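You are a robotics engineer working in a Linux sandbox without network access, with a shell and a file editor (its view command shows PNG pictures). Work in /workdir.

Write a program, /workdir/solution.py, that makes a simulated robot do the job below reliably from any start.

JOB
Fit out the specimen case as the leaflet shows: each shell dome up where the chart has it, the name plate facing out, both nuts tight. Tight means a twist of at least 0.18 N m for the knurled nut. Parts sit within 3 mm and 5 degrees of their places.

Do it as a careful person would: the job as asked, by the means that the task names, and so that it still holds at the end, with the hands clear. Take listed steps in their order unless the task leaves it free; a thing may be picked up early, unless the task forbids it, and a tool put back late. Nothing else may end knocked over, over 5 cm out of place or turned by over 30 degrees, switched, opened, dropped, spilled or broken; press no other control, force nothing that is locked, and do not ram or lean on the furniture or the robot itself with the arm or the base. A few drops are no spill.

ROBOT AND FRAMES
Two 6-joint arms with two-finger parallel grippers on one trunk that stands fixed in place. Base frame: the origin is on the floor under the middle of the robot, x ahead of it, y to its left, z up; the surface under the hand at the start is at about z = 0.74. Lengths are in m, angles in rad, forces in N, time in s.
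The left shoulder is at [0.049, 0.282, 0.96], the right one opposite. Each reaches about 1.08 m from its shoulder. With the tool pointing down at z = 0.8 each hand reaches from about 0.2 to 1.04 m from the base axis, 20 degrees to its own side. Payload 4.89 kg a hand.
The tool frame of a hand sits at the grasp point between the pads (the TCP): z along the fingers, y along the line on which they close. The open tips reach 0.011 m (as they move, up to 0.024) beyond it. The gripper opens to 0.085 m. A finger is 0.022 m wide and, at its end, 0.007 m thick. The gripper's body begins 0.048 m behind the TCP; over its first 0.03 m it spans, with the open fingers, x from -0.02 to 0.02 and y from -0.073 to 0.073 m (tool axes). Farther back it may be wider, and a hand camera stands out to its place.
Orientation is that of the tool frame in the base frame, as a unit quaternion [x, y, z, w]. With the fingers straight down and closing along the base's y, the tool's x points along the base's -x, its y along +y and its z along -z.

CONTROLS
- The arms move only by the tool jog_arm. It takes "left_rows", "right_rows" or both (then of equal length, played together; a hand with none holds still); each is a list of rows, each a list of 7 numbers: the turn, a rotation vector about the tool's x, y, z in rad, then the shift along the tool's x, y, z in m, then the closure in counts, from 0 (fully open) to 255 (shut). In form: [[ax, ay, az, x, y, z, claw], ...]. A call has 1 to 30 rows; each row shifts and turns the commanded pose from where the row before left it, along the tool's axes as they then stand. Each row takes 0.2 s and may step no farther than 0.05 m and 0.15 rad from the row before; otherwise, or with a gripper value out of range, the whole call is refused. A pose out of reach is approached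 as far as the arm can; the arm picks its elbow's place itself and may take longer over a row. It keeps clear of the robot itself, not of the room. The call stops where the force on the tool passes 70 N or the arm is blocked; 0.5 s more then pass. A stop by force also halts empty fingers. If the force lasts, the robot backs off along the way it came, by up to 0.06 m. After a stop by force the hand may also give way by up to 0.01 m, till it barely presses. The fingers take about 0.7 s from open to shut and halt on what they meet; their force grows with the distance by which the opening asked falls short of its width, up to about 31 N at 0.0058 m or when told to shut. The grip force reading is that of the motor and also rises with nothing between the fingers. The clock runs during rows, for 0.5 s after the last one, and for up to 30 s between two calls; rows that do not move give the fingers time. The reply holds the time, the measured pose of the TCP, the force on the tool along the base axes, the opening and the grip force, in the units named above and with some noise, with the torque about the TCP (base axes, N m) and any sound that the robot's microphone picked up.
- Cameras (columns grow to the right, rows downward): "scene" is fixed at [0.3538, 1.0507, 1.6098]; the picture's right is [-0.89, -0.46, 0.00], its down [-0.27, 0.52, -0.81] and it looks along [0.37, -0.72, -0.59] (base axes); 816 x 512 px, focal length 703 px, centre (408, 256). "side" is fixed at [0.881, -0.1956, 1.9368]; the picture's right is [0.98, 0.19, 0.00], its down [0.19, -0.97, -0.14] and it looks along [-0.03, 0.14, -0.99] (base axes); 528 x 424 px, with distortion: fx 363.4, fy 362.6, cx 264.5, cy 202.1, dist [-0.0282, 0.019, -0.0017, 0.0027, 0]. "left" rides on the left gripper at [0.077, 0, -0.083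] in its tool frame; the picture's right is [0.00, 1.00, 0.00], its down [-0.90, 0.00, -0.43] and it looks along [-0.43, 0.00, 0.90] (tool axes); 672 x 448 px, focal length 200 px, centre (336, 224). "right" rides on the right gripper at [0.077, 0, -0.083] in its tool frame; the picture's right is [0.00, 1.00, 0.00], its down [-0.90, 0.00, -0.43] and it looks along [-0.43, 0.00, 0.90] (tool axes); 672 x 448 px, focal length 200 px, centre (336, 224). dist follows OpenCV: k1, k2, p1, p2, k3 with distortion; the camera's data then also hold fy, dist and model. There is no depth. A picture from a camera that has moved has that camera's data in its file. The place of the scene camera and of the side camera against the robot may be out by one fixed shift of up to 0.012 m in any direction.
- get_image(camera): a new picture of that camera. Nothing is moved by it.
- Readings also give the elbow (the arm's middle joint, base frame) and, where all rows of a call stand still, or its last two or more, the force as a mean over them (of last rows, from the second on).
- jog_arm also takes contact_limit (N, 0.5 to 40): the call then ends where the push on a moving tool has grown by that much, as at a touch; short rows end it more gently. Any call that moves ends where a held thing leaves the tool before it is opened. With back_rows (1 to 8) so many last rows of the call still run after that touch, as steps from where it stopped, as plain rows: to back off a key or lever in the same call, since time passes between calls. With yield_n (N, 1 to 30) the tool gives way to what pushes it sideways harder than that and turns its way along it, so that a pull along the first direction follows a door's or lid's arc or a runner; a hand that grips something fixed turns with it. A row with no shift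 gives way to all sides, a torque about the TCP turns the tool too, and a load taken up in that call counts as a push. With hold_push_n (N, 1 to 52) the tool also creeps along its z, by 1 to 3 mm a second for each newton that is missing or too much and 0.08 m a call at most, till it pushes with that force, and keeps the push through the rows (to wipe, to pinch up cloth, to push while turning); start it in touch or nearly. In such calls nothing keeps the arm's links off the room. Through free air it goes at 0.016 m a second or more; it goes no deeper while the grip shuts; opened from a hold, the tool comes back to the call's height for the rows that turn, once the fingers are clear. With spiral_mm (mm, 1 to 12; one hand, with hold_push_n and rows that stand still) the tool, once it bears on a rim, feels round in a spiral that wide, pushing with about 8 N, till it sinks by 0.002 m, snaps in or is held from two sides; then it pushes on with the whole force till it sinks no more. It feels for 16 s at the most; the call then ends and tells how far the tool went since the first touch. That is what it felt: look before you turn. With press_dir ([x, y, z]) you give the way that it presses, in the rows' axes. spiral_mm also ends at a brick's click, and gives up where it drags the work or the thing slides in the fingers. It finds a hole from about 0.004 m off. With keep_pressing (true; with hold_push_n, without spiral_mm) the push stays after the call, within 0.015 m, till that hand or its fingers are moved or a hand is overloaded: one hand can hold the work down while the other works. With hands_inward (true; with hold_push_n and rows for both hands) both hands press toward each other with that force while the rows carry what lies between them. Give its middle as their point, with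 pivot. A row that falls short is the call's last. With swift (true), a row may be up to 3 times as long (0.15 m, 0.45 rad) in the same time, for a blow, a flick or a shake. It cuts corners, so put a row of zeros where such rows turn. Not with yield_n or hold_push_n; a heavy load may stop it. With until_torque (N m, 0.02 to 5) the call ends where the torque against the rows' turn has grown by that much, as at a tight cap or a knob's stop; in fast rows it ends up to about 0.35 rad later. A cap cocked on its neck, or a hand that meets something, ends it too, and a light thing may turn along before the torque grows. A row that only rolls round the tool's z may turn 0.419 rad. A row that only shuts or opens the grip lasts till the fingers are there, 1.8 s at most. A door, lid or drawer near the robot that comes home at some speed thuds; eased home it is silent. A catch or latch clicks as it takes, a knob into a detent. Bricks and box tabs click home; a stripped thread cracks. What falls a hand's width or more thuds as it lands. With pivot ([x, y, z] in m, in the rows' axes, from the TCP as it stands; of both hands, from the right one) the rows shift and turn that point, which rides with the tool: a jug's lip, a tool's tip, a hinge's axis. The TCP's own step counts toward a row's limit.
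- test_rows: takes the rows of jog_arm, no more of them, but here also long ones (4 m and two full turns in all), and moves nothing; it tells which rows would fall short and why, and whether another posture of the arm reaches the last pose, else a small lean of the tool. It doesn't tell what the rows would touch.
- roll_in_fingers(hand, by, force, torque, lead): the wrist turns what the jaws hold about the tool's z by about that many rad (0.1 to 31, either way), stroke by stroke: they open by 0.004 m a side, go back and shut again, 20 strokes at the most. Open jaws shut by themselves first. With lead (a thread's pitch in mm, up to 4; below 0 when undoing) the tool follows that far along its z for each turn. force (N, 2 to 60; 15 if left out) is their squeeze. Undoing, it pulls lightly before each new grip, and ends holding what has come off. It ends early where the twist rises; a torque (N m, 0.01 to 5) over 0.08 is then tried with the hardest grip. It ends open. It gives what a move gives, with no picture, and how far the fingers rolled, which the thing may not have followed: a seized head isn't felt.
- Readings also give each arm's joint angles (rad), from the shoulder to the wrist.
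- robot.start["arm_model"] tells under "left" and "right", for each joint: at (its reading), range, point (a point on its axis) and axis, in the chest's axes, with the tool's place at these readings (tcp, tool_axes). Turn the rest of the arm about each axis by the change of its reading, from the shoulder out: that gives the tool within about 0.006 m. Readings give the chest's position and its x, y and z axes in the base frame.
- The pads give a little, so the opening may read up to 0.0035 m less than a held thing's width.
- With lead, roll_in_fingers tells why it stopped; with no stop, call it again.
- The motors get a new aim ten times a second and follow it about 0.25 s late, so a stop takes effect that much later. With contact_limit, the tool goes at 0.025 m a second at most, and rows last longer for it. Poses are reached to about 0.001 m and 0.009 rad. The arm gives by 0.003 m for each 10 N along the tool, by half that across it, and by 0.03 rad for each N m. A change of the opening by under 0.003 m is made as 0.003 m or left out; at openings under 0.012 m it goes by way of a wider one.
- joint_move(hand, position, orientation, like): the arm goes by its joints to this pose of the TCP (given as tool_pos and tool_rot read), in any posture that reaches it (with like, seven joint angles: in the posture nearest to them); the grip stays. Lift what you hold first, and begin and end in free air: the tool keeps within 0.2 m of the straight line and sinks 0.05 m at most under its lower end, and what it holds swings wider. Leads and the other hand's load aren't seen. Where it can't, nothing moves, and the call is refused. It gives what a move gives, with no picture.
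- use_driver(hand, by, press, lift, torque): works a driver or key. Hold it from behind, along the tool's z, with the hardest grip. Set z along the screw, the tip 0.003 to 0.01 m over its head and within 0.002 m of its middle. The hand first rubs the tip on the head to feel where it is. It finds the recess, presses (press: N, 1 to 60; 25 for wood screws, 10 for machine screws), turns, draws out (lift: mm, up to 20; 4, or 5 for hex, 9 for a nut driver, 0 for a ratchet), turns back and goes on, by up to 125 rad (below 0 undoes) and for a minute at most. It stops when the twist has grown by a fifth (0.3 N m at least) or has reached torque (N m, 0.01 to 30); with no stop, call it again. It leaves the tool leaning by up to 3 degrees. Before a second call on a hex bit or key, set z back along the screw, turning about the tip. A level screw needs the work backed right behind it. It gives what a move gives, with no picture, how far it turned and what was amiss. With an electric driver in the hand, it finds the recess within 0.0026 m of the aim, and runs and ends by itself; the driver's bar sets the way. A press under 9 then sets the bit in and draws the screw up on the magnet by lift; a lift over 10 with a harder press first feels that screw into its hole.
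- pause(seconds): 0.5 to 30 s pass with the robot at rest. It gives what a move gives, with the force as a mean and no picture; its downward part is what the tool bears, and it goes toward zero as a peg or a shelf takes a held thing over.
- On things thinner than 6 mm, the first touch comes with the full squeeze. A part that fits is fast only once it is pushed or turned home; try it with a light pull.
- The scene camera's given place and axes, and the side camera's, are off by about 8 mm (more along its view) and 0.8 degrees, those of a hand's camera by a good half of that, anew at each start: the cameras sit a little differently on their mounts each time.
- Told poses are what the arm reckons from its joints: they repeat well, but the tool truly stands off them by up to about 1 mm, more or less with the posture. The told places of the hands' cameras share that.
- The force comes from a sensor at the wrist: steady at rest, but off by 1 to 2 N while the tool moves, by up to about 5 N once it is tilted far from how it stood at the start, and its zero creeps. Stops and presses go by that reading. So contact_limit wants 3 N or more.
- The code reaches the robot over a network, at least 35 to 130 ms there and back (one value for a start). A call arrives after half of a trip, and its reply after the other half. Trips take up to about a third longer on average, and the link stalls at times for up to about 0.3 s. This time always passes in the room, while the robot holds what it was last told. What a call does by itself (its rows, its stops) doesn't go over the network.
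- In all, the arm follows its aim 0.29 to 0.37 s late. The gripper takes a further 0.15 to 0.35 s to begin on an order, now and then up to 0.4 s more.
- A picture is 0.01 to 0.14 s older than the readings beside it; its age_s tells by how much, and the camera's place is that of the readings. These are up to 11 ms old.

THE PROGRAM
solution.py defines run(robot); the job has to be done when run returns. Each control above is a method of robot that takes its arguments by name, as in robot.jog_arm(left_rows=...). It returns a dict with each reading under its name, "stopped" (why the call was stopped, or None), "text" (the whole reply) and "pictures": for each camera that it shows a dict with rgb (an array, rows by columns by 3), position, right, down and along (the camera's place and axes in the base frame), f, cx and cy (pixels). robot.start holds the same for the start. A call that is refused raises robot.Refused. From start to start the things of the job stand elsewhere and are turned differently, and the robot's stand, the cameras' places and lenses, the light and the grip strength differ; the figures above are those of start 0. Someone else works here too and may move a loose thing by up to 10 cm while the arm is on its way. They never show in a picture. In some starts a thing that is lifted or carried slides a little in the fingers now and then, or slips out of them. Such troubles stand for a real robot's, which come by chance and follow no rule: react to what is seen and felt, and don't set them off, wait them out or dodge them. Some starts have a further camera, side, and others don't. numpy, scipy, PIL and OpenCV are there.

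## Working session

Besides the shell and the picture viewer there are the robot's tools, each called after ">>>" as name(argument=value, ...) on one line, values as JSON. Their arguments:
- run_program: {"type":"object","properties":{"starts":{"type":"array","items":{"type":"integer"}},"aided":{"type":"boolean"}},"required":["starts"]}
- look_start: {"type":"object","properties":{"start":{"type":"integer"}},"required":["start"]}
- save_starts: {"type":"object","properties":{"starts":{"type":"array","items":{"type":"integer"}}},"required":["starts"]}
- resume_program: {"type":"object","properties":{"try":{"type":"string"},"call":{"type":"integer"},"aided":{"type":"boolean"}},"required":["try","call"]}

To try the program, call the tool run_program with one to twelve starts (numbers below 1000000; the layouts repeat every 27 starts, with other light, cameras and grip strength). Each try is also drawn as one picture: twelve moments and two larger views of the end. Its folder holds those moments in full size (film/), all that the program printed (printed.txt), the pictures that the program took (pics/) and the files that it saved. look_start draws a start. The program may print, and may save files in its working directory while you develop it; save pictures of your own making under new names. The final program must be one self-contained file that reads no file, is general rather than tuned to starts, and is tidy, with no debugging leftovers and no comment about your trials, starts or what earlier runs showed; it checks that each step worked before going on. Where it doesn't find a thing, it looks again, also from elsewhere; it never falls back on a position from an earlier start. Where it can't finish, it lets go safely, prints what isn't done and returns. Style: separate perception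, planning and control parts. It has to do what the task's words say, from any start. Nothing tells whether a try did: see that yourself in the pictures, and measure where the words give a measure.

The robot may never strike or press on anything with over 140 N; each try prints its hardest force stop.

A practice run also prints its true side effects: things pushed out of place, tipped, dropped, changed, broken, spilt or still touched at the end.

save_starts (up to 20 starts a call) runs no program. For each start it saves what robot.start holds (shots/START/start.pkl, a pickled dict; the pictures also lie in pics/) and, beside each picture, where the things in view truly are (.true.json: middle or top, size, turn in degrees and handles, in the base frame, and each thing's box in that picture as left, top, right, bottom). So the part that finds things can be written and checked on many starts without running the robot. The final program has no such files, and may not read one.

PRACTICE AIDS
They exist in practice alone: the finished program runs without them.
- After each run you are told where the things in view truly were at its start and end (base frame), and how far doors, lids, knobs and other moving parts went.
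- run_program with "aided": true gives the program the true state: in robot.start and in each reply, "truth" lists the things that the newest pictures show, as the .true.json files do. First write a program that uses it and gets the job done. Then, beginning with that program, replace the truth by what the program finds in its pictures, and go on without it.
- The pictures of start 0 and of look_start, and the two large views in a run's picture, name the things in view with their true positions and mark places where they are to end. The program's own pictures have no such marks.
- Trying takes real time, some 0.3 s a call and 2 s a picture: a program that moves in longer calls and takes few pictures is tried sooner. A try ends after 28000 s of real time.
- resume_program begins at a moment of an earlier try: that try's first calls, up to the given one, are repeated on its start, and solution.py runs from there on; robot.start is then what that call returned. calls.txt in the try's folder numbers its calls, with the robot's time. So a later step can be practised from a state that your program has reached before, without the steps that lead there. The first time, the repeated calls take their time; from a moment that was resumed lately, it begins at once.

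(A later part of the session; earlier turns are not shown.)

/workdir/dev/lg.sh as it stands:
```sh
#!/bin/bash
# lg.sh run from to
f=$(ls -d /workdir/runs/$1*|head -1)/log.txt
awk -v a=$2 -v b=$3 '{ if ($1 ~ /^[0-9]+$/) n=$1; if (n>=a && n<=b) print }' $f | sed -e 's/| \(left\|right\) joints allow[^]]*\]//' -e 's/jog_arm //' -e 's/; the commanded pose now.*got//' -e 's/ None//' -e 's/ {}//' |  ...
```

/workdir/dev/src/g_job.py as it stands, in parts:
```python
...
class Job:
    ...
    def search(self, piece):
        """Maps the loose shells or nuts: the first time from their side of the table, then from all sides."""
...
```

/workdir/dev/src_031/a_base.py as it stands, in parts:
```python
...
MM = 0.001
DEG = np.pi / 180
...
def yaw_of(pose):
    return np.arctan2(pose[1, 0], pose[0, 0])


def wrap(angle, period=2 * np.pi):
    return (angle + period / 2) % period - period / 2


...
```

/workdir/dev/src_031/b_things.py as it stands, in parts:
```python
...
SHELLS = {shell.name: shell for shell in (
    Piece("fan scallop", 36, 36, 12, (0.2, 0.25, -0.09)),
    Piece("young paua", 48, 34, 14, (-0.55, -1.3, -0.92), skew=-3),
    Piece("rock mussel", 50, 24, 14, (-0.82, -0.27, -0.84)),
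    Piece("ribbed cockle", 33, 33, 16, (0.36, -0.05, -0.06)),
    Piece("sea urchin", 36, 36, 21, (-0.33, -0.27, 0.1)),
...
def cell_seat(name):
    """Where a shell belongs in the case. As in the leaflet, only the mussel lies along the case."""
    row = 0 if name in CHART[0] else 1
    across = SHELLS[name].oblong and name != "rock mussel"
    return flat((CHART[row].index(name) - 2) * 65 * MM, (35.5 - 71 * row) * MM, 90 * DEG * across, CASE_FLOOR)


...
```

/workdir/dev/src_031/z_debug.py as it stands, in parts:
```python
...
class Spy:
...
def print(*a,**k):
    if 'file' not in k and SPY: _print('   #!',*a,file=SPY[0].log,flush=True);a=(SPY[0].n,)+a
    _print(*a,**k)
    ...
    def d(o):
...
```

```bash
cd /workdir/dev; n=$(awk '/^[0-9]/{n=$1} /opening 30.00/{print n; exit}' ../runs/032_start108/log.txt); ./lg.sh 032_start108 $((n-8)) $((n+22)) 200; cat src/b_things.py | sed -n 95,175p
```

```text
319 left 2 t 668.1 [0.7306, 0.0284, 0.827] [0.022, 1.0, 0.001, 0.0] F [-1.0, 0.4, -1.0] M [-0.04, -0.14, -0.02] gap 0.0336 40.9 
320 left 5 {'contact_limit': 8} t 669.9 [0.7303, 0.0282, 0.8056] [0.022, 1.0, 0.001, 0.0] F [-0.8, 0.4, -0.8] M [-0.05, -0.1, -0.01] gap 0.0336 41.0 
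321 left 6 {'contact_limit': 3} t 671.8 [0.7305, 0.0283, 0.7919] [0.022, 1.0, 0.001, 0.0] F [-1.0, 0.4, -0.8] M [-0.06, -0.13, -0.02] gap 0.0336 40.9 
   # put 0.00 33.60
322 left 1 t 673.2 [0.7304, 0.0283, 0.7921] [0.022, 1.0, 0.001, 0.0] F [-1.0, 0.5, -0.7] M [-0.08, -0.13, -0.02] gap 0.038 0.0 
323 left 4 t 674.7 [0.7307, 0.0283, 0.827] [0.022, 1.0, 0.001, 0.001] F [-1.3, 0.0, -1.0] M [-0.01, -0.19, -0.04] gap 0.038 0.0 
324 left 4 t 676.3 [0.8086, 0.0278, 0.8225] [0.001, 1.0, 0.002, 0.0] F [-1.0, 0.2, -0.5] M [-0.04, -0.13, -0.02] gap 0.0853 0.0 
325 get_image left
   # refit case 0 (696.4 -36.8 740.4 yaw -89.78) 0.88 182 moved 0.11
   # sight young paua 0.02 (728.3 28.7 748.0 yaw -1.00) 1.36 in case (-65.5 32.2 8.0 yaw 88.78) TRUE (-65.7 32.8 8.0 yaw -91.22) tilt 0
326 left 5 t 678.7 [0.7284, 0.0287, 0.8078] [0.007, 1.0, -0.001, 0.0] F [-0.8, 0.3, -0.9] M [-0.04, -0.12, -0.02] gap 0.0299 0.0 
327 left 17 {'contact_limit': 3} t 682.4 [0.7289, 0.0285, 0.7765] [0.007, 1.0, -0.001, 0.0] F [-1.0, 0.4, -0.4] M [-0.06, -0.13, -0.02] gap 0.0299 0.1 stopped in row 15 (left hand): the force on the t
   # down width 34.00 opening 30.00 room -2.20 high 5.41 yaw -1.00
328 left 1 t 683.4 [0.7289, 0.0285, 0.7765] [0.007, 1.0, -0.001, 0.0] F [-1.1, 0.4, -0.3] M [-0.04, -0.15, -0.01] gap 0.0299 0.2 
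329 left 1 t 684.7 [0.7289, 0.0285, 0.7765] [0.007, 1.0, -0.001, 0.0] F [-1.2, 0.3, -0.3] M [-0.03, -0.15, -0.01] gap 0.0299 19.9 
330 left 1 t 686.6 [0.7289, 0.0283, 0.7768] [0.007, 1.0, -0.001, 0.0] F [-1.2, 0.2, -0.7] M [-0.04, -0.19, -0.02] gap 0.0299 0.0 
331 left 1 t 687.6 [0.7287, 0.0284, 0.8114] [0.007, 1.0, -0.001, 0.0] F [-1.3, 0.8, -0.8] M [-0.11, -0.18, -0.02] gap 0.0299 0.0 
332 left 4 t 689.8 [0.8052, 0.0287, 0.822] [-0.002, 1.0, -0.001, 0.001] F [-1.3, 0.0, -0.5] M [-0.01, -0.19, -0.03] gap 0.0853 0.0 
333 get_image left
   # refit case 0 (696.5 -36.4 740.1 yaw -89.72) 0.91 185 moved 0.41
   # sight young paua 0.02 (728.3 28.3 748.0 yaw -1.00) 1.36 in case (-64.6 32.2 8.0 yaw 88.72) TRUE (-64.3 31.9 8.0 yaw -90.28) tilt 0
334 left 4 t 692.1 [0.7281, 0.0282, 0.8073] [0.005, 1.0, -0.002, 0.001] F [-1.1, -0.1, -0.3] M [0.02, -0.16, 0.0] gap 0.0299 0.1 
335 left 17 {'contact_limit': 3} t 695.8 [0.7287, 0.0281, 0.7761] [0.005, 1.0, -0.001, 0.0] F [-1.8, -0.2, 0.4] M [0.04, -0.22, -0.01] gap 0.0307 1.7 stopped in row 16 (left hand): the force on the to
   # down width 34.00 opening 30.00 room -2.13 high 5.00 yaw -1.00
336 left 1 t 696.8 [0.7288, 0.028, 0.7763] [0.005, 1.0, -0.002, 0.0] F [-1.6, 0.0, -0.1] M [0.0, -0.22, -0.01] gap 0.0307 1.5 
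337 left 1 t 698.1 [0.7288, 0.028, 0.7763] [0.005, 1.0, -0.002, 0.0] F [-1.5, -0.1, -0.6] M [0.02, -0.21, -0.01] gap 0.0304 21.2 
338 left 1 t 699.9 [0.7289, 0.0279, 0.7768] [0.005, 1.0, -0.002, 0.0] F [-1.2, 0.1, 0.8] M [-0.03, -0.2, -0.01] gap 0.0296 0.6 
339 left 1 t 700.9 [0.7282, 0.0285, 0.8112] [0.005, 1.0, -0.002, 0.0] F [-1.1, 0.0, -1.1] M [0.01, -0.16, -0.03] gap 0.0296 0.1 
340 left 4 t 702.4 [0.8053, 0.0283, 0.8221] [0.0, 1.0, -0.001, 0.0] F [-1.2, 0.4, -0.2] M [-0.05, -0.17, -0.01] gap 0.0847 0.0 
341 get_image left
   # refit case 0 (696.5 -36.8 740.1 yaw -89.74) 0.94 186 moved 0.39
   # sight young paua 0.02 (727.9 27.9 748.0 yaw -1.00) 1.34 in case (-64.6 31.7 8.0 yaw 88.74) TRUE (-64.7 31.8 8.0 yaw -90.26) tilt 0
342 left 4 t 705.3 [0.7274, 0.028, 0.8076] [0.009, 1.0, 0.002, -0.001] F [-1.0, 0.1, -0.9] M [-0.03, -0.15, -0.01] gap 0.0304 0.1 
343 left 17 {'contact_limit': 3} t 709.0 [0.7287, 0.0277, 0.7758] [0.009, 1.0, 0.002, -0.001] F [-1.7, 0.0, 1.3] M [0.02, -0.15, -0.02] gap 0.0307 1.3 stopped in row 16 (left hand): the force on the t
   # down width 34.00 opening 30.00 room -2.13 high 4.73 yaw -1.00
344 left 1 t 710.0 [0.728, 0.0277, 0.7762] [0.009, 1.0, 0.002, -0.001] F [-0.8, -0.1, -0.4] M [0.02, -0.1, -0.02] gap 0.0304 0.2 
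345 left 1 t 711.3 [0.7283, 0.0278, 0.7771] [0.009, 1.0, 0.003, -0.001] F [-1.0, 0.1, 1.9] M [0.01, -0.11, -0.02] gap 0.0299 19.3 
346 left 1 t 713.0 [0.728, 0.0279, 0.7773] [0.009, 1.0, -0.001, 0.0] F [-1.1, 0.2, 0.1] M [0.01, -0.18, -0.03] gap 0.0296 0.6 
347 left 1 t 714.0 [0.7279, 0.0279, 0.8114] [0.009, 1.0, -0.002, 0.0] F [-0.9, 0.3, -1.1] M [-0.04, -0.13, -0.05] gap 0.0293 0.1 
348 left 4 t 715.5 [0.8051, 0.0279, 0.8212] [-0.001, 1.0, -0.001, -0.002] F [-1.2, 0.0, -0.9] M [0.0, -0.17, -0.02] gap 0.0853 0.2 
349 get_image left
   # refit case 0 (696.3 -36.7 740.0 yaw -89.73) 0.87 187 moved 0.19
   # sight young paua 0.02 (727.5 27.9 748.0 yaw 1.00) 1.33 in case (-64.5 31.5 8.0 yaw 90.73) TRUE (-64.6 31.0 8.0 yaw -90.27) tilt 0
RACK_PLATE = flat(-70.5 * MM, -105 * MM, -90 * DEG, 8 * MM)

# Where the parts belong, in the frame of the case.
SEAT_LONG = flat(0, 0, 0, CASE_FLOOR)
SEAT_SHORTS = [flat(x * MM, 0, 90 * DEG, CASE_FLOOR) for x in SHORT_SLOTS_MM]
SEAT_PLATE = flat(0, -82 * MM, 0, 8 * MM)
SEAT_LID = flat(0, 0, 0, CASE_TOP)
SEAT_NUTS = [flat(x * MM, 0, 0, CASE_TOP + 4.4 * MM) for x in (174, -174)]


@dataclass(frozen=True)
class Piece:
    """A small loose thing. Sizes in mm; the colour is lightness, redness and yellowness against the table.

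    The skew is the angle in degrees from its length to the fingers that hold it across.
    """
    name: str
    length: float
    width: float
    height: float
    colour: tuple
    arms: int = 0
    skew: float = 0.0

    @property
    def oblong(self):
        return self.length > 1.2 * self.width

    @property
    def bulk(self):
        return solid(-self.length / 2, self.length / 2, -self.length / 2, self.length / 2, self.height)

    def outline(self, scale=1.0, count=60):
        angle = np.arange(count) * 2 * np.pi / count
        swell = 0.82 + 0.20 * np.cos(self.arms * angle) if self.arms else 1.0
        return np.c_[self.length * np.cos(angle) * swell, self.width * np.sin(angle) * swell] * scale * MM / 2


SHELLS = {shell.name: shell for shell in (
    Piece("fan scallop", 36, 36, 12, (0.2, 0.25, -0.09)),
    Piece("young paua", 48, 34, 14, (-0.55, -1.3, -0.92), skew=-3),
    Piece("rock mussel", 50, 24, 14, (-0.82, -0.27, -0.84)),
    Piece("ribbed cockle", 33, 33, 16, (0.36, -0.05, -0.06)),
    Piece("sea urchin", 36, 36, 21, (-0.33, -0.27, 0.1)),
    Piece("spotted cowrie", 40, 27, 19, (-0.7, 0.21, 0.38)),
    Piece("turban snail", 32, 32, 24, (-1.25, -0.06, -0.02)),
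    Piece("violet snail", 31, 31, 21, (-0.42, 0.27, -0.64)),
    Piece("cushion star", 42, 42, 12, (-0.38, 0.42, 0.8), arms=5),
    Piece("wedge clam", 44, 29, 14, (0.0, -0.02, 0.62)))}

NUTS = [Piece(f"{which} nut", 26, 26, 15.5, (-0.3, 0.35, 1.2)) for which in ("first", "second")]

# The chart, as seen from the front of the case: back row, then front row.
CHART = (("fan scallop", "young paua", "rock mussel", "ribbed cockle", "sea urchin"),
         ("spotted cowrie", "turban snail", "violet snail", "cushion star", "wedge clam"))


def cell_seat(name):
    """Where a shell belongs in the case. As in the leaflet, only the mussel lies along the case."""
    row = 0 if name in CHART[0] else 1
    across = SHELLS[name].oblong and name != "rock mussel"
    return flat((CHART[row].index(name) - 2) * 65 * MM, (35.5 - 71 * row) * MM, 90 * DEG * across, CASE_FLOOR)


def nearest_cell(pose):
    """The middle of the cell in which a pose lies; both are in the frame of the case."""
    return rigid(position=min(map(cell_seat, SHELLS), key=lambda seat: distance(seat, pose))[:3, 3])


def solid(x0, x1, y0, y1, height):
    """A plain block, in mm: the room that a thing takes up."""
    return Shape(np.zeros((0, 3)), np.zeros((0, 3)), np.array([[(x0, y0, 0), (x1, y1, height)]]) * MM)


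CASE_BULK = solid(-184, 184, -86, 86, 38)
LID_BULK = solid(-182, 182, -78, 78, 25)
RACK_BULK = solid(-100, 150, -180, 25, 12)
```

```bash
cd /workdir/dev; cat > st.py <<'E'
from off import *
import re
rx=re.compile(r'# sight (\w+ \w+) (\S+) \((\S+) (\S+) (\S+) yaw (\S+)\) (\S+) in case \((\S+) (\S+) (\S+) yaw (\S+)\)(?: TRUE \((\S+) (\S+) (\S+) yaw (\S+)\) tilt (\S+))?')
D={}
for run in sorted(glob.glob(f'/workdir/runs/{sys.argv[1]}*')):
    seen=set();put=False
    for l in open(run+'/log.txt'):
        if '# put' in l: put=True
        m=rx.search(l)
        if not m or m[1] not in SHELLS: continue
        e=np.array([float(m[i]) for i in (8,9,11)]);t=np.array([float(m[i]) for i in (12,13,15)]) if m[12] else e*np.nan
        s=cell_seat(m[1]);S=np.r_[s[:2,3]/MM,yaw_of(s)/DEG]
        if np.hypot(*(e-S)[:2])<12 and put and m[1] not in seen:
            seen.add(m[1]);w=lambda d:np.r_[d[:2],wrap(d[2],180)]
            D.setdefault(m[1],[]).append((run[-3:],w(t-S),w(e-S),float(m[7])))
        put=False
for n,L in D.items():
    ob=SHELLS[n].oblong
    f=lambda v:'%.1f,%.1f'%tuple(v[:2])+('/%.0f'%v[2] if ob else '')
    print(n,'\n  true:',' '.join(f(x[1]) for x in L),'\n  seen:',' '.join(f(x[2]) for x in L))
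E
python3 st.py 032; cat src/d_shells.py
```

```text
wedge clam 
  true: nan,nan/nan nan,nan/nan nan,nan/nan nan,nan/nan nan,nan/nan nan,nan/nan nan,nan/nan nan,nan/nan nan,nan/nan nan,nan/nan nan,nan/nan nan,nan/nan 
  seen: 0.3,2.3/2 -0.9,0.8/1 -0.1,1.4/1 0.6,0.9/2 0.2,1.7/0 0.4,-1.9/-2 0.2,-0.6/2 0.3,1.7/6 0.9,0.4/1 0.4,1.8/0 -0.6,-0.8/-0 1.1,-0.8/6
cushion star 
  true: -0.6,-0.4 0.0,-1.8 0.1,3.0 -1.2,2.1 1.2,3.2 -2.7,-2.1 1.1,1.5 1.2,-0.1 1.2,0.7 0.4,0.5 -0.4,1.2 1.2,0.8 
  seen: 0.1,0.6 1.5,0.1 0.3,0.8 -0.2,1.2 0.1,2.2 -1.1,-0.8 1.8,-0.4 -0.7,0.4 0.2,0.7 -0.5,-0.3 -0.6,-0.7 -0.3,1.2
violet snail 
  true: 1.3,1.9 -1.5,0.4 -0.0,-0.2 -1.1,-0.1 1.7,0.0 -2.2,0.6 1.1,1.0 0.4,-0.8 0.3,-1.5 -1.7,0.7 0.6,1.1 0.0,0.5 
  seen: 2.1,1.4 0.4,1.3 1.3,-0.3 -0.7,-0.2 2.2,0.6 -1.2,0.7 2.3,0.4 0.8,-0.3 0.8,-1.6 -0.7,1.0 0.2,-0.4 0.9,0.3
turban snail 
  true: 0.6,1.5 1.7,1.0 2.1,0.6 0.1,1.5 1.7,-0.8 0.5,-0.8 -0.1,-0.5 1.3,0.8 0.3,0.1 -0.6,0.8 0.1,0.5 -1.8,0.1 
  seen: -0.5,0.9 2.7,1.4 2.1,0.5 0.1,1.9 1.1,0.0 -0.1,-0.9 0.6,-0.3 0.3,1.2 -0.2,0.3 -0.4,1.4 0.0,0.2 -1.1,-1.1
spotted cowrie 
  true: -0.1,-0.3/2 -0.3,-2.7/4 1.3,-0.3/2 -1.7,-0.4/4 1.7,-1.3/0 0.2,1.0/-3 0.2,1.4/1 2.3,-1.0/2 0.2,0.0/1 0.6,-0.4/0 2.1,0.0/-3 2.2,-0.3/6 
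  seen: 0.4,-0.4/2 0.9,-1.7/3 1.8,-0.5/3 -1.3,-0.1/5 2.4,-1.0/4 1.3,0.3/-2 1.0,1.1/-0 1.5,-0.4/2 1.1,0.4/-1 1.5,0.1/-3 0.7,-0.9/-2 0.8,-2.3/-4
sea urchin 
  true: 1.0,0.3 -0.3,1.5 0.0,0.0 -0.9,0.4 0.7,1.0 1.3,0.0 -1.1,0.2 0.9,0.0 0.1,-1.8 0.8,0.3 -1.4,0.1 -0.7,-0.1 
  seen: 0.4,0.8 -0.3,1.8 0.3,0.3 1.8,3.6 -0.2,1.0 1.4,0.3 -1.3,-0.2 0.5,0.0 -0.1,-0.7 0.6,0.3 -0.4,-0.7 -0.6,0.1
ribbed cockle 
  true: -0.3,0.8 -0.4,0.4 -0.1,1.0 -0.7,-0.5 -0.4,-0.9 0.2,1.5 -0.6,0.3 -0.2,0.1 0.0,1.1 0.5,-0.4 -1.4,0.2 1.1,1.9 
  seen: 0.1,1.1 0.2,1.0 0.2,0.9 -1.4,0.3 -0.7,-0.7 0.0,0.8 -0.2,0.6 0.6,1.9 0.6,0.5 -0.4,-0.3 -0.1,-0.5 0.7,1.3
rock mussel 
  true: 0.0,0.2/-0 -0.5,1.5/-2 -1.1,0.1/-0 0.6,0.3/2 0.8,0.7/0 -0.0,1.9/-1 -1.0,0.6/1 1.0,0.4/-0 0.2,-0.3/3 0.5,0.7/-2 0.7,0.5/1 -0.2,-0.6/1 
  seen: -0.0,0.1/-0 0.5,1.3/3 -0.5,-0.5/-0 0.7,0.8/1 1.3,0.2/1 0.2,1.2/-1 -0.9,0.6/-0 0.2,0.7/1 0.0,-0.4/3 0.5,0.9/-2 0.5,-0.7/1 -0.2,-0.7/1
young paua 
  true: -0.7,-2.7/-1 3.4,-2.8/-2 -3.7,-2.1/2 -3.1,1.1/-1 -1.3,-2.1/0 -1.5,-1.7/0 2.9,-0.2/-2 0.1,-1.1/-0 1.3,0.4/-6 -3.2,1.0/-7 -0.3,0.4/-2 0.8,5.2/-2 
  seen: -0.5,-3.3/-1 4.3,-2.6/-3 -2.9,-2.1/1 -2.5,1.3/-1 -0.3,-1.8/0 -2.2,-1.5/-1 3.1,-0.2/-2 -0.6,-0.7/1 1.5,0.9/-11 -2.8,1.4/-7 -1.2,-0.6/-4 1.7,4.3/-2
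fan scallop 
  true: 0.4,-1.5 2.2,-0.6 0.3,-0.3 0.2,-0.5 -0.1,-0.3 0.2,0.7 0.9,-1.0 0.9,-1.0 0.3,-0.1 0.6,0.7 0.6,-1.4 0.5,1.6 
  seen: 1.5,-1.4 3.6,-0.2 0.8,0.0 1.5,-1.3 0.5,0.0 0.6,1.1 2.2,-0.9 0.7,-1.6 0.5,0.4 0.0,0.5 0.5,-2.9 0.5,0.7
# ---- Shells and nuts.


def appearance(colours):
    return np.stack([colours.mean(axis=-1), redness(colours), yellowness(colours)], axis=-1)


def disc(inner, outer, step):
    half = int(outer / step)
    radius = np.hypot(*np.mgrid[-half:half + 1, -half:half + 1]) * step
    kernel = ((radius >= inner) & (radius <= outer)).astype(np.float32)
    return kernel / kernel.sum()


def mean_over(image, kernel):
    return cv2.filter2D(image.astype(np.float32), -1, kernel, borderType=cv2.BORDER_CONSTANT)


def colour_match(looks, shell):
    """Near 1 where the colour is the shell's, allowing for shade and for paler or deeper tints."""
    colour = np.array(shell.colour)
    spread = np.array([0.16, 0.04, 0.04]) + np.array([0.2, 0.2, 0.2]) * abs(colour) + 0.08 * np.hypot(*colour[1:])
    return np.exp(-0.25 * (((looks - colour) / spread) ** 2).sum(axis=-1))


def bare_table(looks):
    return (abs(looks[..., 0] + 0.1) < 0.35) & (abs(looks[..., 1]) < 0.06) & (abs(looks[..., 2] - 0.02) < 0.09)


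def find_shells(views, shells, blank):
    """Rough places of those of the shells that lie on the table."""
    grid = Grid((0.56, -0.7), (1.12, 0.7), 2 * MM)
    core, halo = disc(0, 10 * MM, grid.step), disc(28 * MM, 35 * MM, grid.step)
    points = grid.points(TABLE + 8 * MM)
    scores, count = np.zeros((len(shells), *points.shape[:2])), 0.4
    for view in views:
        colours, valid = top_down(view, grid, TABLE + 8 * MM)
        valid &= ~hidden_behind(points.reshape(-1, 3), view.pose[:3, 3], blank, -3 * MM).reshape(valid.shape)
        looks = appearance(np.log(mean_over(np.exp(colours), core).clip(1e-3)))
        alone = mean_over(bare_table(appearance(cv2.blur(colours, (3, 3)))) & valid, halo)
        alone /= np.maximum(mean_over(valid, halo), 0.4)
        weight = (mean_over(valid, core) > 0.95) * np.minimum(1, 0.3 / np.linalg.norm(points - view.pose[:3, 3], axis=2))
        scores += [weight * alone * ndimage.maximum_filter(colour_match(looks, shell), 3) for shell in shells]
        count = count + weight
    scores = ndimage.gaussian_filter(scores / count, (0, 2, 2))
    best = scores.max(axis=0)
    cells = np.argwhere((best == ndimage.maximum_filter(best, 25)) & (best > 0.08))
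    table = ndimage.maximum_filter(scores, (1, 7, 7))[:, cells[:, 0], cells[:, 1]]
    return {shells[k]: flat(*grid.place(*cells[j]), 0, TABLE)
            for k, j in zip(*linear_sum_assignment(-table)) if table[k, j] > 0.08}


def shell_pattern(shell, scale=0.96, tint_weight=0.5):
    colour = np.array(shell.colour) * (0.5, 1, 1)

    def tint(colours):
        looks = appearance(cv2.GaussianBlur(colours, (0, 0), 1.0)) * (0.5, 1, 1)
        along = looks @ colour / (colour @ colour)
        across = np.linalg.norm(looks - along[..., None] * colour, axis=-1) / np.linalg.norm(colour)
        return 0.5 * (along - 0.7 * across)

    outline = shell.outline(scale, 150)
    tangents = np.roll(outline, -1, axis=0) - np.roll(outline, 1, axis=0)
    return Pattern(0.3 * shell.height * MM, [np.c_[outline, tangents]], tint,
                   [shell.outline(share, 120) for share in (0.6, 0.7, 0.8, 0.9)],
                   [shell.outline(share, 120) for share in (1.04, 1.12, 1.2)], tint_weight)


def locate_piece(view, piece, rough, radius, blank):
    """The pose of a piece that lies within that radius of the rough one, and the score of the match.

    The colour tells which piece it is; the rim alone tells exactly where, since shade misleads the colour.
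    """
    def slide(pattern, grid, yaws):
        return slide_pattern(pattern, [view], grid, yaws, blank * (grid is wide), rough[2, 3])

    wide = Grid.around(rough, radius + 32 * MM, 1.2 * MM)
    if piece in NUTS:
        return slide(NUT_PATTERN, Grid.around(slide(NUT_PATTERN, wide, [0])[0], 36 * MM, 0.5 * MM), [0])
    yaws = np.arange(0, 360 / piece.arms if piece.arms else 180 if piece.oblong else 1, 6) * DEG
    pose, score = slide(shell_pattern(piece), wide, yaws)
    near = Grid.around(pose, piece.length * MM / 2 + 6 * MM, 0.4 * MM)
    if len(yaws) > 1:
        yaws = yaw_of(slide(shell_pattern(piece, 0.95, 0), near, yaws)[0]) + np.arange(-4, 4.1) * DEG
    rims = [slide(shell_pattern(piece, scale, 0), near, yaws) for scale in (0.92, 0.95, 0.98)]
    return max(rims, key=lambda rim: rim[1])[0], score


NUT_PATTERN = Pattern(
    NUT_HEIGHT, [top_edges(NUT, np.eye(4), NUT_HEIGHT)], yellowness,
    [ring((0, 0, 0), radius * MM, 40)[0][:, :2] for radius in (6, 8, 10, 12)],
    [ring((0, 0, 0), radius * MM, 60)[0][:, :2] for radius in (22, 26)])


def find_nuts(views, blank):
    """Rough places of what looks like a nut on the table, the likeliest first."""
    grid, blank, places = Grid((0.58, -0.85), (1.08, 0.45), 1.5 * MM), list(blank), []
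    for _ in range(4):
        pose, score = slide_pattern(NUT_PATTERN, views, grid, [0], blank)
        if score < 0.5:
            break
        places.append(pose)
        blank.append(Body(NUTS[0].bulk, pose))
    return places


def holder_shows(views, case_pose):
    """Whether the foot of the brass holder lies before the wall at -y of that pose."""
    holder = np.array([(x, -84, 3) for x in range(-24, 25, 2)]) * MM
    beside = np.array([(s * x, -84, 3) for x in range(50, 76, 2) for s in (1, -1)]) * MM
    votes = []
    for view in views:
        eye = apply(inverse(case_pose), view.pose[:3, 3])
        pixels = [view.project(apply(case_pose, points)) for points in (holder, beside)]
        if eye[1] < -0.085 and min(view.sees(p).mean() for p in pixels) > 0.9:
            tints = [np.median(yellowness(np.log(np.maximum(view.sample(p[None]), 0) + 8))) for p in pixels]
            votes.append(tints[0] - tints[1])
    return bool(votes) and np.median(votes) > 0.25
```

```bash
cd /workdir/dev; cat > slips.py <<'E'
import glob,re,sys,numpy as np
rx=re.compile(r'^(\d+) (\w+) (left|right) (\d+) (\{.*?\}) t (\S+) \[(.*?)\].* gap (\S+) (\S+) (.*)')
for run in sorted(sum((glob.glob(f'/workdir/runs/{p}*') for p in sys.argv[1:]),[])):
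    g={};L=open(run+'/log.txt').read().split('\n');n=0
    for i,l in enumerate(L):
        m=rx.match(l)
        if not m: continue
        s=m[3];t=float(m[6]);p=np.array(eval(m[7]));f=float(m[9])
        if 'left the tool' in l and s in g:
            nx=[x for x in L[i+1:i+40] if '# sight' in x or '# fallen' in x or '# refit lid' in x][:1]
            print(run.split('runs/')[1],m[1],'dt %.1f'%(t-g[s][0]),'dxy %.0f dz %.0f'%(1e3*np.hypot(*(p-g[s][1])[:2]),1e3*(p-g[s][1])[2]),'gap',g[s][2],'at',np.round(p[:2]*1e3),re.sub(r'in case.*TRUE','T',nx[0][5:])[:120] if nx else '')
        if f>15 and float(m[8])>.002:
            if s not in g: g[s]=(t,p,m[8]);n+=1
        else: g.pop(s,None)
    print('   ',run[-9:],'grips',n)
E
python3 slips.py 032 027 | grep -v "^    "; python3 slips.py 032 027 | grep "^    " | awk '{printf "%s ", $3}'
```

```text
027_start32 382 dt 1.1 dxy 1 dz 24 gap 0.0391 at [968. 282.] sight wedge clam 0.02 (967.0 278.5 740.0 yaw 112.00) 1.11 in case (410.5 -250.6 0.0 yaw 21.86) 
027_start32 392 dt 1.1 dxy 0 dz 33 gap 0.0389 at [969. 279.] sight wedge clam 0.02 (969.1 275.0 740.0 yaw 117.00) 1.11 in case (407.0 -252.7 0.0 yaw 26.86) 
027_start35 306 dt 3.3 dxy 179 dz 64 gap 0.0307 at [706.  73.] sight turban snail 0.02 (728.4 32.3 748.0 yaw 0.00) 0.29 T (-257.8 28.4 0.0 yaw 125.52) tilt 0
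027_start35 318 dt 2.2 dxy 70 dz 64 gap 0.0304 at [712.  88.] sight turban snail 0.02 (720.8 120.9 740.0 yaw 0.00) 0.77 T (-227.4 15.1 0.0 yaw 130.52) tilt 0
027_start36 256 dt 2.7 dxy 135 dz 63 gap 0.0317 at [673. 224.] sight violet snail 0.02 (672.5 262.2 740.0 yaw 0.00) 1.17 T (-327.4 -31.7 0.0 yaw 143.71) tilt 0
032_start109 68 dt 5.0 dxy 206 dz 56 gap 0.0048 at [ 742. -214.] fallen 1 0.79 (782.6 -265.8 783.3 yaw 72.51) tilt [-1.32  0.04  0.  ] from (742.5 -214.8 803.9 yaw 67.98)
032_start109 111 dt 2.9 dxy 56 dz 56 gap 0.0048 at [ 833. -465.] fallen 0 0.79 (845.2 -505.3 773.2 yaw -83.58) tilt [-0.35  0.4   0.  ] from (828.8 -448.4 804.3 yaw -74.73)
032_start109 190 dt 2.6 dxy 19 dz 56 gap 0.0048 at [ 957. -493.] fallen 0 0.86 (971.1 -489.5 772.7 yaw -83.50) tilt [ 3.75  0.7  -0.02] from (955.5 -476.2 803.5 yaw -79.46)
032_start109 270 dt 3.0 dxy 161 dz 65 gap 0.032 at [884.   4.] sight violet snail 0.02 (927.3 -11.5 744.0 yaw 0.00) 0.80 T (-141.0 210.4 4.0 yaw 175.54) tilt 0
032_start109 309 dt 5.1 dxy 353 dz 65 gap 0.0304 at [827. -50.] sight turban snail 0.02 (843.7 -33.6 744.0 yaw 0.00) 0.93 T (-121.2 125.9 3.0 yaw 46.54) tilt 9
032_start109 394 dt 2.4 dxy 94 dz 64 gap 0.0316 at [777. 214.] sight ribbed cockle 0.02 (807.3 240.4 740.0 yaw 0.00) 1.25 T (-394.9 89.8 0.0 yaw -65.41) tilt 0
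032_start110 339 dt 1.1 dxy 0 dz 0 gap 0.0265 at [751. 110.] sight young paua 0.02 (751.6 110.8 748.0 yaw 3.00) 1.36 T (-65.7 33.4 8.0 yaw -86.09) tilt 0
032_start110 349 dt 1.2 dxy 0 dz -0 gap 0.0253 at [752. 110.] sight young paua 0.02 (752.0 111.2 748.0 yaw 4.00) 1.34 T (-66.6 33.4 8.0 yaw -86.05) tilt 0
032_start115 27 dt 1.8 dxy 32 dz 65 gap 0.0229 at [710. -72.] fallen 0 0.58 (711.7 -39.5 746.9 yaw -87.15) tilt [-0.52 -0.05 -0.  ] from (713.7 -71.1 804.9 yaw -87.10)
032_start115 253 dt 1.4 dxy 1 dz 62 gap 0.0304 at [859. 399.] sight turban snail 0.02 (859.1 399.6 740.0 yaw 0.00) 1.15 T (-432.1 171.9 0.0 yaw 69.81) tilt 0
032_start117 370 dt 1.8 dxy 39 dz 56 gap 0.0373 at [747.  42.] sight young paua 0.02 (742.7 7.6 748.0 yaw 31.00) 1.09 T (-69.7 28.9 8.0 yaw -60.33) tilt 0
032_start117 403 dt 2.1 dxy 61 dz 56 gap 0.0373 at [751.  64.] sight fan scallop 0.02 (926.4 273.6 740.0 yaw 0.00) 0.85 T (-330.4 220.4 0.0 yaw 36.62) tilt 0
032_start118 417 dt 1.1 dxy 1 dz 1 gap 0.0267 at [748. 136.] sight young paua 0.02 (746.4 136.4 748.0 yaw 2.00) 1.38 T (-66.0 31.3 8.0 yaw -86.90) tilt 0
032_start118 508 dt 0.9 dxy 0 dz 1 gap 0.0295 at [746. 138.] sight young paua 0.02 (745.6 137.2 748.0 yaw 17.00) 1.37 T (-66.1 31.4 8.0 yaw -77.02) tilt 0
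032_start118 716 dt 4.5 dxy 185 dz 64 gap 0.0228 at [712.  73.] fallen 0 0.32 (779.2 68.6 787.3 yaw -88.35) tilt [-11.44   0.48   0.05] from (718.9 73.2 804.0 yaw -87.83)
032_start119 68 dt 5.0 dxy 148 dz 56 gap 0.0047 at [ 760. -105.] fallen 1 0.82 (841.3 -145.2 753.4 yaw 71.33) tilt [-1.22 -0.08 -0.  ] from (760.3 -104.9 804.6 yaw 56.05)
032_start119 212 dt 3.4 dxy 108 dz 56 gap 0.0047 at [ 802. -256.] fallen 2 0.90 (786.5 -290.1 758.9 yaw 95.74) tilt [-1.23 -4.42 -0.05] from (795.5 -240.2 804.4 yaw -67.82)
032_start119 523 dt 1.8 dxy 43 dz 64 gap 0.0332 at [816. 290.] sight young paua 0.02 (798.8 328.1 740.0 yaw 177.00) 1.14 T (353.1 -64.3 0.0 yaw 88.80) tilt 0
032_start119 535 dt 5.8 dxy 396 dz 64 gap 0.0332 at [824. -68.] sight rock mussel 0.02 (644.6 315.4 740.0 yaw 91.00) 1.15 T (338.9 90.6 0.0 yaw 3.80) tilt 0
032_start120 278 dt 2.3 dxy 69 dz 64 gap 0.0265 at [718. 272.] sight spotted cowrie 0.02 (730.7 305.3 740.0 yaw 103.00) 0.64 T (-353.0 -4.2 -5.0 yaw -164.04) tilt 108
032_start120 397 dt 1.0 dxy 0 dz 0 gap 0.0255 at [764.  13.] sight young paua 0.02 (763.4 12.1 748.0 yaw 177.00) 1.32 T (-63.9 40.6 8.0 yaw 89.07) tilt 0
29 25 26 26 27 26 24 26 27 2 26 24 56 36 27 25 26 32 37 33 31 48 80 36 
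```

```bash
cd /workdir/dev; for s in 108 109 110 111 112 114 115 116 117 118 120; do echo "== $s"; awk '/DONE lid/{on=1} on' ../runs/032_start$s/log.txt | grep "# nut\|# refit lid\|sight.*nut\|proud\|#!" | sed -e 's/in case.*//' -e 's/   # //' -e 's/refit lid/RL/' -e 's/sight/S/' | cut -c1-75 | head -$([ $s = 114 -o $s = 116 -o $s = 109 ] && echo 22 || echo 11) | paste -sd'|' ; done
```

```text
== 108
S first nut 0.02 (653.1 -356.9 740.0 yaw 0.00) 1.33 |RL 0 (696.5 -36.6 777.8 yaw -89.87) 0.82 164 moved 0.75|nut (-0.2 -0.1 5.6 yaw 89.87)|proud -0.05 True|S second nut 0.02 (833.8 -560.4 740.0 yaw 0.00) 1.37 |RL 0 (696.1 -38.2 779.2 yaw -89.70) 0.71 152 moved 1.61|nut (0.1 0.1 10.3 yaw 89.58)|nut (0.1 -0.5 5.6 yaw 89.58)|proud 0.20 True|RL 0 (695.5 -37.5 777.4 yaw -89.98) 0.79 233 moved 0.97
== 109
S first nut 0.02 (679.8 -460.7 740.0 yaw 0.00) 1.29 |RL 0 (720.4 -155.8 778.1 yaw -89.43) 0.84 167 moved 0.11|nut (0.3 0.7 10.2 yaw 89.32)|nut (0.5 0.8 6.3 yaw 89.43)|proud -0.22 True|S second nut 0.02 (612.6 -290.9 740.0 yaw 0.00) 1.05 |RL 0 (719.7 -157.8 778.8 yaw -89.34) 0.78 162 moved 2.11|nut (-0.5 0.5 10.6 yaw 89.34)|nut (-1.3 0.8 9.8 yaw 89.34)|nut (0.4 0.4 11.2 yaw 89.34)|nut (0.4 0.6 11.3 yaw 89.34)|   #! second nut: a nut didn't go onto its stud|S second nut 0.02 (680.7 -410.3 740.0 yaw 0.00) 1.27 |RL 0 (719.7 -158.0 778.8 yaw -89.30) 0.77 162 moved 0.18|nut (-0.9 0.5 10.4 yaw 89.30)|nut (-0.9 0.8 10.4 yaw 89.41)|nut (0.5 -0.3 5.9 yaw 89.53)|proud 0.02 True|RL 0 (719.2 -158.2 777.6 yaw -89.50) 0.84 244 moved 0.59
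== 110
S first nut 0.02 (689.6 -311.4 740.0 yaw 0.00) 1.36 |S first nut 0.02 (660.8 -239.9 740.0 yaw 0.00) 1.21 |RL 0 (719.9 44.2 778.9 yaw -89.62) 0.80 167 moved 0.43|nut (0.9 0.4 10.6 yaw 89.62)|nut (0.3 0.0 6.0 yaw 89.62)|proud -0.43 True|S second nut 0.02 (778.8 -414.2 740.0 yaw 0.00) 1.28 |RL 0 (719.6 44.3 778.1 yaw -89.62) 0.78 157 moved 0.34|nut (0.1 0.7 10.2 yaw 89.62)|nut (0.3 0.4 5.4 yaw 89.62)|proud 0.23 True
== 111
S first nut 0.02 (703.1 -382.7 740.0 yaw 0.00) 1.27 |RL 0 (713.3 -7.0 777.1 yaw -87.18) 0.77 162 moved 0.46|nut (0.7 -0.1 9.7 yaw 87.18)|nut (0.2 0.7 5.8 yaw 87.18)|proud 0.53 True|S second nut 0.02 (680.3 -296.4 740.0 yaw 0.00) 1.28 |RL 0 (714.2 -5.8 777.6 yaw -87.54) 0.91 165 moved 1.43|nut (0.4 -0.3 5.5 yaw 87.54)|proud 0.70 True|RL 0 (713.2 -6.1 777.2 yaw -87.69) 0.84 256 moved 1.02
== 112
S first nut 0.02 (691.3 -459.9 740.0 yaw 0.00) 1.26 |RL 0 (708.6 -49.2 778.6 yaw -86.28) 0.77 179 moved 2.87|nut (-0.1 -0.1 11.5 yaw 86.28)|nut (0.1 0.8 11.4 yaw 86.28)|nut (0.2 0.6 11.0 yaw 86.28)|nut (0.6 0.9 5.5 yaw 86.28)|proud -0.03 True|S second nut 0.02 (730.3 -550.4 740.0 yaw 0.00) 1.29 |RL 0 (710.1 -49.7 778.2 yaw -86.71) 0.86 172 moved 1.56|nut (-0.1 0.1 10.0 yaw 86.71)|nut (-0.2 0.3 5.6 yaw 86.71)
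== 114
S first nut 0.02 (649.3 -516.7 740.0 yaw 0.00) 1.25 |RL 0 (723.5 -120.7 777.8 yaw -92.88) 0.83 145 moved 0.93|nut (0.3 0.0 5.6 yaw -87.24)|proud 0.47 True|S second nut 0.02 (866.6 -640.7 740.0 yaw 0.00) 1.29 |RL 0 (722.2 -122.9 778.7 yaw -92.63) 0.74 163 moved 2.51|nut (0.2 0.7 11.0 yaw -87.37)|nut (0.3 0.5 10.9 yaw -87.37)|nut (0.3 -0.3 10.2 yaw -87.37)|nut (-0.7 0.2 11.1 yaw -87.26)|   #! second nut: a nut didn't go onto its stud|S second nut 0.02 (679.3 -369.7 740.0 yaw 0.00) 1.25 |RL 0 (722.3 -122.9 778.6 yaw -92.66) 0.77 163 moved 0.06|nut (0.6 -0.1 10.5 yaw -87.45)|nut (0.8 -0.2 10.5 yaw -87.45)|nut (0.7 -0.6 10.1 yaw -87.45)|nut (-0.6 -0.3 11.1 yaw -87.45)|   #! second nut: a nut didn't go onto its stud|S second nut 0.02 (679.3 -370.7 740.0 yaw 0.00) 1.27 |RL 0 (722.0 -124.3 778.9 yaw -93.06) 0.63 163 moved 1.38|nut (0.2 0.6 11.1 yaw -86.94)|nut (0.2 -0.0 11.3 yaw -86.94)
== 115
S first nut 0.02 (621.6 -374.4 740.0 yaw 0.00) 1.26 |RL 0 (712.5 -42.0 778.1 yaw -86.78) 0.80 169 moved 0.90|nut (0.1 1.3 10.7 yaw 86.78)|nut (0.4 1.2 10.0 yaw 86.78)|nut (-0.4 0.7 7.9 yaw 86.78)|proud 0.10 True|S second nut 0.02 (901.0 -537.7 740.0 yaw 0.00) 1.31 |RL 0 (713.6 -42.7 778.6 yaw -87.09) 0.79 166 moved 1.29|nut (-1.1 0.7 9.8 yaw 87.09)|nut (-1.1 0.5 5.5 yaw 87.09)|proud 0.14 True
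== 116
S first nut 0.02 (718.1 -604.7 740.0 yaw 0.00) 1.30 |RL 0 (720.9 -101.1 771.4 yaw -87.80) 0.30 173 moved 4.05|RL 0.33 (715.4 94.6 778.0 yaw -87.82) 0.91 211 moved 195.68|nut (34.9 -2.9 19.0 yaw 87.82)|   #! first nut: a nut didn't go onto its stud|S first nut 0.02 (869.2 -59.4 740.0 yaw 0.00) 1.24 |S first nut 0.02 (839.8 10.9 740.0 yaw 0.00) 1.28 |RL 0 (714.5 99.1 780.6 yaw -87.60) 0.47 167 moved 4.57|RL 0.33 (719.6 242.1 779.8 yaw -86.94) 0.45 215 moved 147.56|   #! first nut: the lid is not where it was|S second nut 0.02 (643.1 -423.7 740.0 yaw 0.00) 1.26 |RL 0 (714.7 91.1 781.2 yaw -86.66) 0.38 159 moved 3.64|RL 0.33 (725.7 94.6 777.2 yaw -89.40) 0.33 165 moved 10.32|   #! second nut: the lid is not where it was|S second nut 0.02 (723.1 -79.5 782.0 yaw 0.00) 0.61 |   #! second nut: the right hand missed its grip|S first nut 0.02 (720.8 253.0 782.0 yaw 0.00) 0.97 |S first nut 0.02 (720.4 253.1 782.0 yaw 0.00) 0.99 |RL 0 (716.4 95.2 779.0 yaw -87.53) 0.40 166 moved 1.16|RL 0.33 (710.2 243.0 780.1 yaw -87.56) 0.45 218 moved 148.50|   #! first nut: the lid is not where it was|S first nut 0.02 (710.2 267.9 782.0 yaw 0.00) 1.01 
== 117
S first nut 0.02 (656.8 -331.2 740.0 yaw 0.00) 1.36 |RL 0 (716.9 -63.3 779.3 yaw -88.20) 0.78 161 moved 1.05|nut (0.4 0.7 10.1 yaw 88.20)|nut (0.5 0.4 5.7 yaw 88.20)|proud 1.38 True|S second nut 0.02 (792.3 -581.2 740.0 yaw 0.00) 1.36 |RL 0 (716.3 -64.9 778.0 yaw -88.19) 0.74 158 moved 1.77|nut (0.4 0.2 11.4 yaw 88.19)|nut (0.1 0.4 11.3 yaw 88.19)|nut (0.2 0.5 11.3 yaw 88.19)|nut (-0.2 0.4 11.4 yaw 88.19)
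== 118
S first nut 0.02 (653.6 -265.4 740.0 yaw 0.00) 1.21 |RL 0 (718.6 72.8 778.0 yaw -87.72) 0.84 167 moved 1.23|nut (-0.3 0.4 5.8 yaw 87.72)|proud 0.21 True|S second nut 0.02 (789.6 -421.7 740.0 yaw 0.00) 1.25 |RL 0 (717.8 72.7 778.6 yaw -87.80) 0.84 158 moved 0.75|nut (0.0 0.2 10.5 yaw 87.80)|nut (0.2 0.7 9.9 yaw 87.80)|nut (0.5 -0.6 5.8 yaw 87.80)|proud -0.13 True|RL 0 (717.3 72.5 777.4 yaw -87.76) 0.83 219 moved 0.57
== 120
S first nut 0.02 (677.8 -414.9 740.0 yaw 0.00) 1.27 |RL 0 (723.6 -54.1 778.0 yaw -91.81) 0.83 162 moved 1.43|nut (-0.2 -0.1 10.5 yaw 91.81)|nut (0.1 0.1 10.3 yaw 91.81)|nut (-0.1 -0.1 5.9 yaw 91.81)|proud 1.20 True|S second nut 0.02 (777.3 -502.4 740.0 yaw 0.00) 1.30 |RL 0 (724.1 -53.9 778.5 yaw -91.93) 0.79 157 moved 0.55|nut (-0.1 0.1 10.4 yaw 25.60)|nut (-0.0 0.7 9.9 yaw 25.60)|nut (0.3 0.8 5.5 yaw 25.60)
```

```bash
cd /workdir/dev; n=$(awk '/^[0-9]/{n=$1} /DONE lid/{print n; exit}' ../runs/032_start116/log.txt); ./lg.sh 032_start116 $((n-14)) $((n+28)) 215 | sed 's/ M \[[^]]*\]//'
```

```text
518 right 13 t 1035.2 [0.716, -0.0994, 0.8346] [-0.016, 1.0, -0.004, -0.001] F [0.9, -0.9, -2.6] gap 0.0228 25.0 
519 right 1 {'contact_limit': 8} t 1036.1 [0.717, -0.0999, 0.8308] [-0.016, 1.0, -0.004, 0.0] F [0.6, -0.8, -2.5] gap 0.0228 25.2 
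520 get_image right
   # refit case 0 (716.8 -100.8 740.0 yaw -87.78) 0.88 238 moved 0.11
   # part (-0.7 0.8 21.8 yaw -0.16) 0.94 203 grip (-0.1 -0.6 31.0 yaw -90.31) tilt [-0.06 -0.27]
521 right 1 t 1039.1 [0.7169, -0.0999, 0.8306] [-0.016, 1.0, -0.004, -0.001] F [0.6, -0.8, -2.6] gap 0.0228 24.9 
522 get_image right
   # refit case 0 (716.8 -101.0 739.9 yaw -87.80) 0.90 237 moved 0.16
   # part (-0.9 0.7 21.6 yaw -0.14) 0.93 203 grip (-0.1 -0.6 31.0 yaw -90.31) tilt [-0.07 -0.28]
523 right 1 t 1042.2 [0.7169, -0.0999, 0.8306] [-0.016, 1.0, -0.004, -0.001] F [0.5, -0.8, -2.7] gap 0.0228 24.8 
524 get_image right
   # refit case 0 (716.8 -101.1 739.9 yaw -87.79) 0.89 237 moved 0.05
   # part (-0.9 0.7 21.6 yaw -0.14) 0.94 203 grip (-0.1 -0.6 31.0 yaw -90.32) tilt [-0.07 -0.27]
525 right 1 t 1045.3 [0.7163, -0.1009, 0.8305] [-0.016, 1.0, -0.004, -0.001] F [0.5, -0.9, -2.8] gap 0.0228 24.8 
526 get_image right
   # refit case 0 (716.8 -101.0 739.8 yaw -87.79) 0.86 225 moved 0.02
   # part (0.1 0.0 21.5 yaw -0.15) 0.92 203 grip (-0.1 -0.6 31.0 yaw -90.32) tilt [-0.06 -0.29]
527 right 8 {'contact_limit': 3} t 1049.8 [0.7165, -0.101, 0.8236] [-0.016, 1.0, -0.004, -0.001] F [0.6, -0.8, -2.8] gap 0.0228 25.2 
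528 right 28 t 1056.2 [0.7149, -0.1005, 0.8207] [-0.017, 1.0, -0.004, 0.001] F [3.6, -0.2, -1.7] gap 0.0228 24.7 
529 right 13 t 1059.5 [0.7163, -0.1008, 0.8197] [-0.016, 1.0, -0.004, -0.001] F [1.0, -0.8, -2.7] gap 0.0228 24.7 
530 right 9 {'contact_limit': 8} t 1061.8 [0.7165, -0.1007, 0.8089] [-0.016, 1.0, -0.002, 0.0] F [1.2, -0.6, -1.1] gap 0.0228 25.0 stopped in row 9 (right hand): the force on the tool changed by
   # lid (-0.2 0.3 -0.1 yaw -0.05)
531 right 1 t 1063.2 [0.7165, -0.1006, 0.809] [-0.016, 1.0, -0.005, -0.003] F [0.9, -1.2, 0.7] gap 0.0401 0.1 
532 right 1 t 1064.2 [0.7161, -0.1007, 0.8383] [-0.016, 1.0, -0.005, -0.003] F [1.2, -0.7, 0.5] gap 0.0401 0.1 
   # DONE lid
533 right 11 t 1067.7 [0.74, -0.4391, 0.9298] [0.0, 1.0, 0.001, -0.002] F [1.0, -0.8, 0.6] gap 0.0851 0.1 
534 get_image right
535 right 8 t 1070.2 [0.8794, -0.6192, 0.9488] [0.0, 1.0, 0.0, -0.002] F [0.6, -0.9, 0.6] gap 0.0851 0.0 
536 get_image right
537 right 6 t 1072.2 [0.7396, -0.6385, 0.9301] [0.0, 1.0, 0.0, -0.001] F [0.8, -0.6, 0.3] gap 0.0851 0.0 
538 get_image right
   # found False first nut (718.0 -605.5 740.0 yaw 0.00) second nut (643.0 -424.0 740.0 yaw 0.00)
539 right 5 t 1077.1 [0.7938, -0.6061, 0.822] [0.0, 1.0, 0.0, -0.002] F [1.0, -0.9, 0.7] gap 0.0851 0.1 
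540 get_image right
   # sight first nut 0.02 (718.1 -604.7 740.0 yaw 0.00) 1.30 in case (503.3 -18.1 0.0 yaw 87.79) 
541 right 4 t 1078.8 [0.7172, -0.6051, 0.792] [0.0, 1.0, 0.0, -0.002] F [1.1, -1.0, 0.6] gap 0.0376 0.1 
542 right 14 {'contact_limit': 3} t 1082.2 [0.7175, -0.6052, 0.7631] [0.0, 1.0, 0.0, -0.002] F [1.0, -0.7, 1.1] gap 0.0376 0.1 stopped in row 14 (right hand): the force on the tool changed by as 
   # down width 26.00 opening 38.00 room 6.00 high 0.81 yaw -0.00
543 right 1 t 1083.2 [0.7174, -0.605, 0.7647] [0.0, 1.0, 0.0, -0.002] F [0.9, -0.7, 0.6] gap 0.0376 0.0 
544 right 1 t 1084.8 [0.7175, -0.6051, 0.7648] [0.0, 1.0, 0.0, -0.002] F [0.8, -1.0, 0.8] gap 0.0256 25.1 
   # gap 25.60
545 right 28 t 1091.1 [0.7103, -0.1275, 0.8289] [0.0, 1.0, 0.0, -0.002] F [1.1, -0.5, -0.2] gap 0.0256 24.8 
546 right 10 t 1093.9 [0.7082, 0.0705, 0.8286] [0.0, 1.0, -0.002, -0.003] F [0.7, -6.2, 1.6] gap 0.0256 25.0 
547 right 1 {'contact_limit': 8} t 1095.1 [0.7086, 0.0713, 0.8263] [0.0, 1.0, -0.003, -0.003] F [1.1, -2.4, 0.8] gap 0.0256 24.4 stopped in row 1 (right hand): the force on the tool changed by 
548 right 1 t 1096.0 [0.7089, 0.0714, 0.8288] [0.001, 1.0, -0.003, -0.001] F [1.6, -4.4, -1.0] gap 0.0256 24.5 
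549 get_image right
   # refit lid 0 (720.9 -101.1 771.4 yaw -87.80) 0.30 173 moved 4.05
   # refit lid 0.33 (715.4 94.6 778.0 yaw -87.82) 0.91 211 moved 195.68
550 right 5 t 1098.5 [0.7066, 0.2332, 0.8262] [0.001, 1.0, -0.001, 0.0] F [-0.4, -5.7, 1.8] gap 0.0256 24.0 | right hand out of reach, approached as far as the arm can: row 5 (row 5: joint 3 at
551 right 16 {'contact_limit': 3} t 1100.0 [0.7065, 0.2332, 0.8262] [0.0, 1.0, -0.001, -0.001] F [-0.3, -4.3, 0.5] gap 0.0256 25.0 stopped in row 4 (right hand): the force on the tool changed b
   # nut (34.9 -2.9 19.0 yaw 87.82)
552 right 20 t 1104.8 [0.8691, -0.0594, 0.8287] [0.0, 1.0, 0.0, 0.0] F [0.9, -0.7, 0.3] gap 0.0256 24.8 
553 right 11 {'contact_limit': 8} t 1107.7 [0.8687, -0.0594, 0.7772] [0.0, 1.0, 0.0, 0.0] F [1.0, -0.4, 0.2] gap 0.0256 24.9 
554 right 7 {'contact_limit': 3} t 1109.0 [0.8689, -0.0594, 0.7752] [0.0, 1.0, 0.0, 0.0] F [1.0, -0.3, 1.5] gap 0.0256 24.9 stopped in row 4 (right hand): the force on the tool changed by as mu
   # put 14.44 25.60
555 right 1 t 1110.4 [0.8689, -0.0594, 0.7752] [0.0, 1.0, 0.0, 0.0] F [1.1, -0.4, 0.6] gap 0.0296 0.1 
556 right 4 t 1111.9 [0.8688, -0.0594, 0.8102] [0.0, 1.0, 0.0, 0.0] F [0.9, -0.7, 0.1] gap 0.0296 0.0 
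   #! first nut: a nut didn't go onto its stud
557 left 1 t 1112.9 [0.5597, 0.4993, 0.9795] [-0.001, 1.0, 0.0, 0.001] F [0.4, 0.4, 0.0] gap 0.0847 0.0 
558 right 1 t 1113.9 [0.8689, -0.0594, 0.8297] [0.0, 1.0, 0.0, 0.0] F [0.8, -0.6, 0.3] gap 0.0296 0.0 
559 right 3 t 1116.0 [0.9024, -0.0769, 0.8215] [0.0, 1.0, 0.0, 0.0] F [0.9, -0.2, 0.0] gap 0.0851 0.1 
560 get_image right
   # sight first nut 0.02 (869.2 -59.4 740.0 yaw 0.00) 1.24 in case (159.8 147.9 0.0 yaw 87.82) 
```

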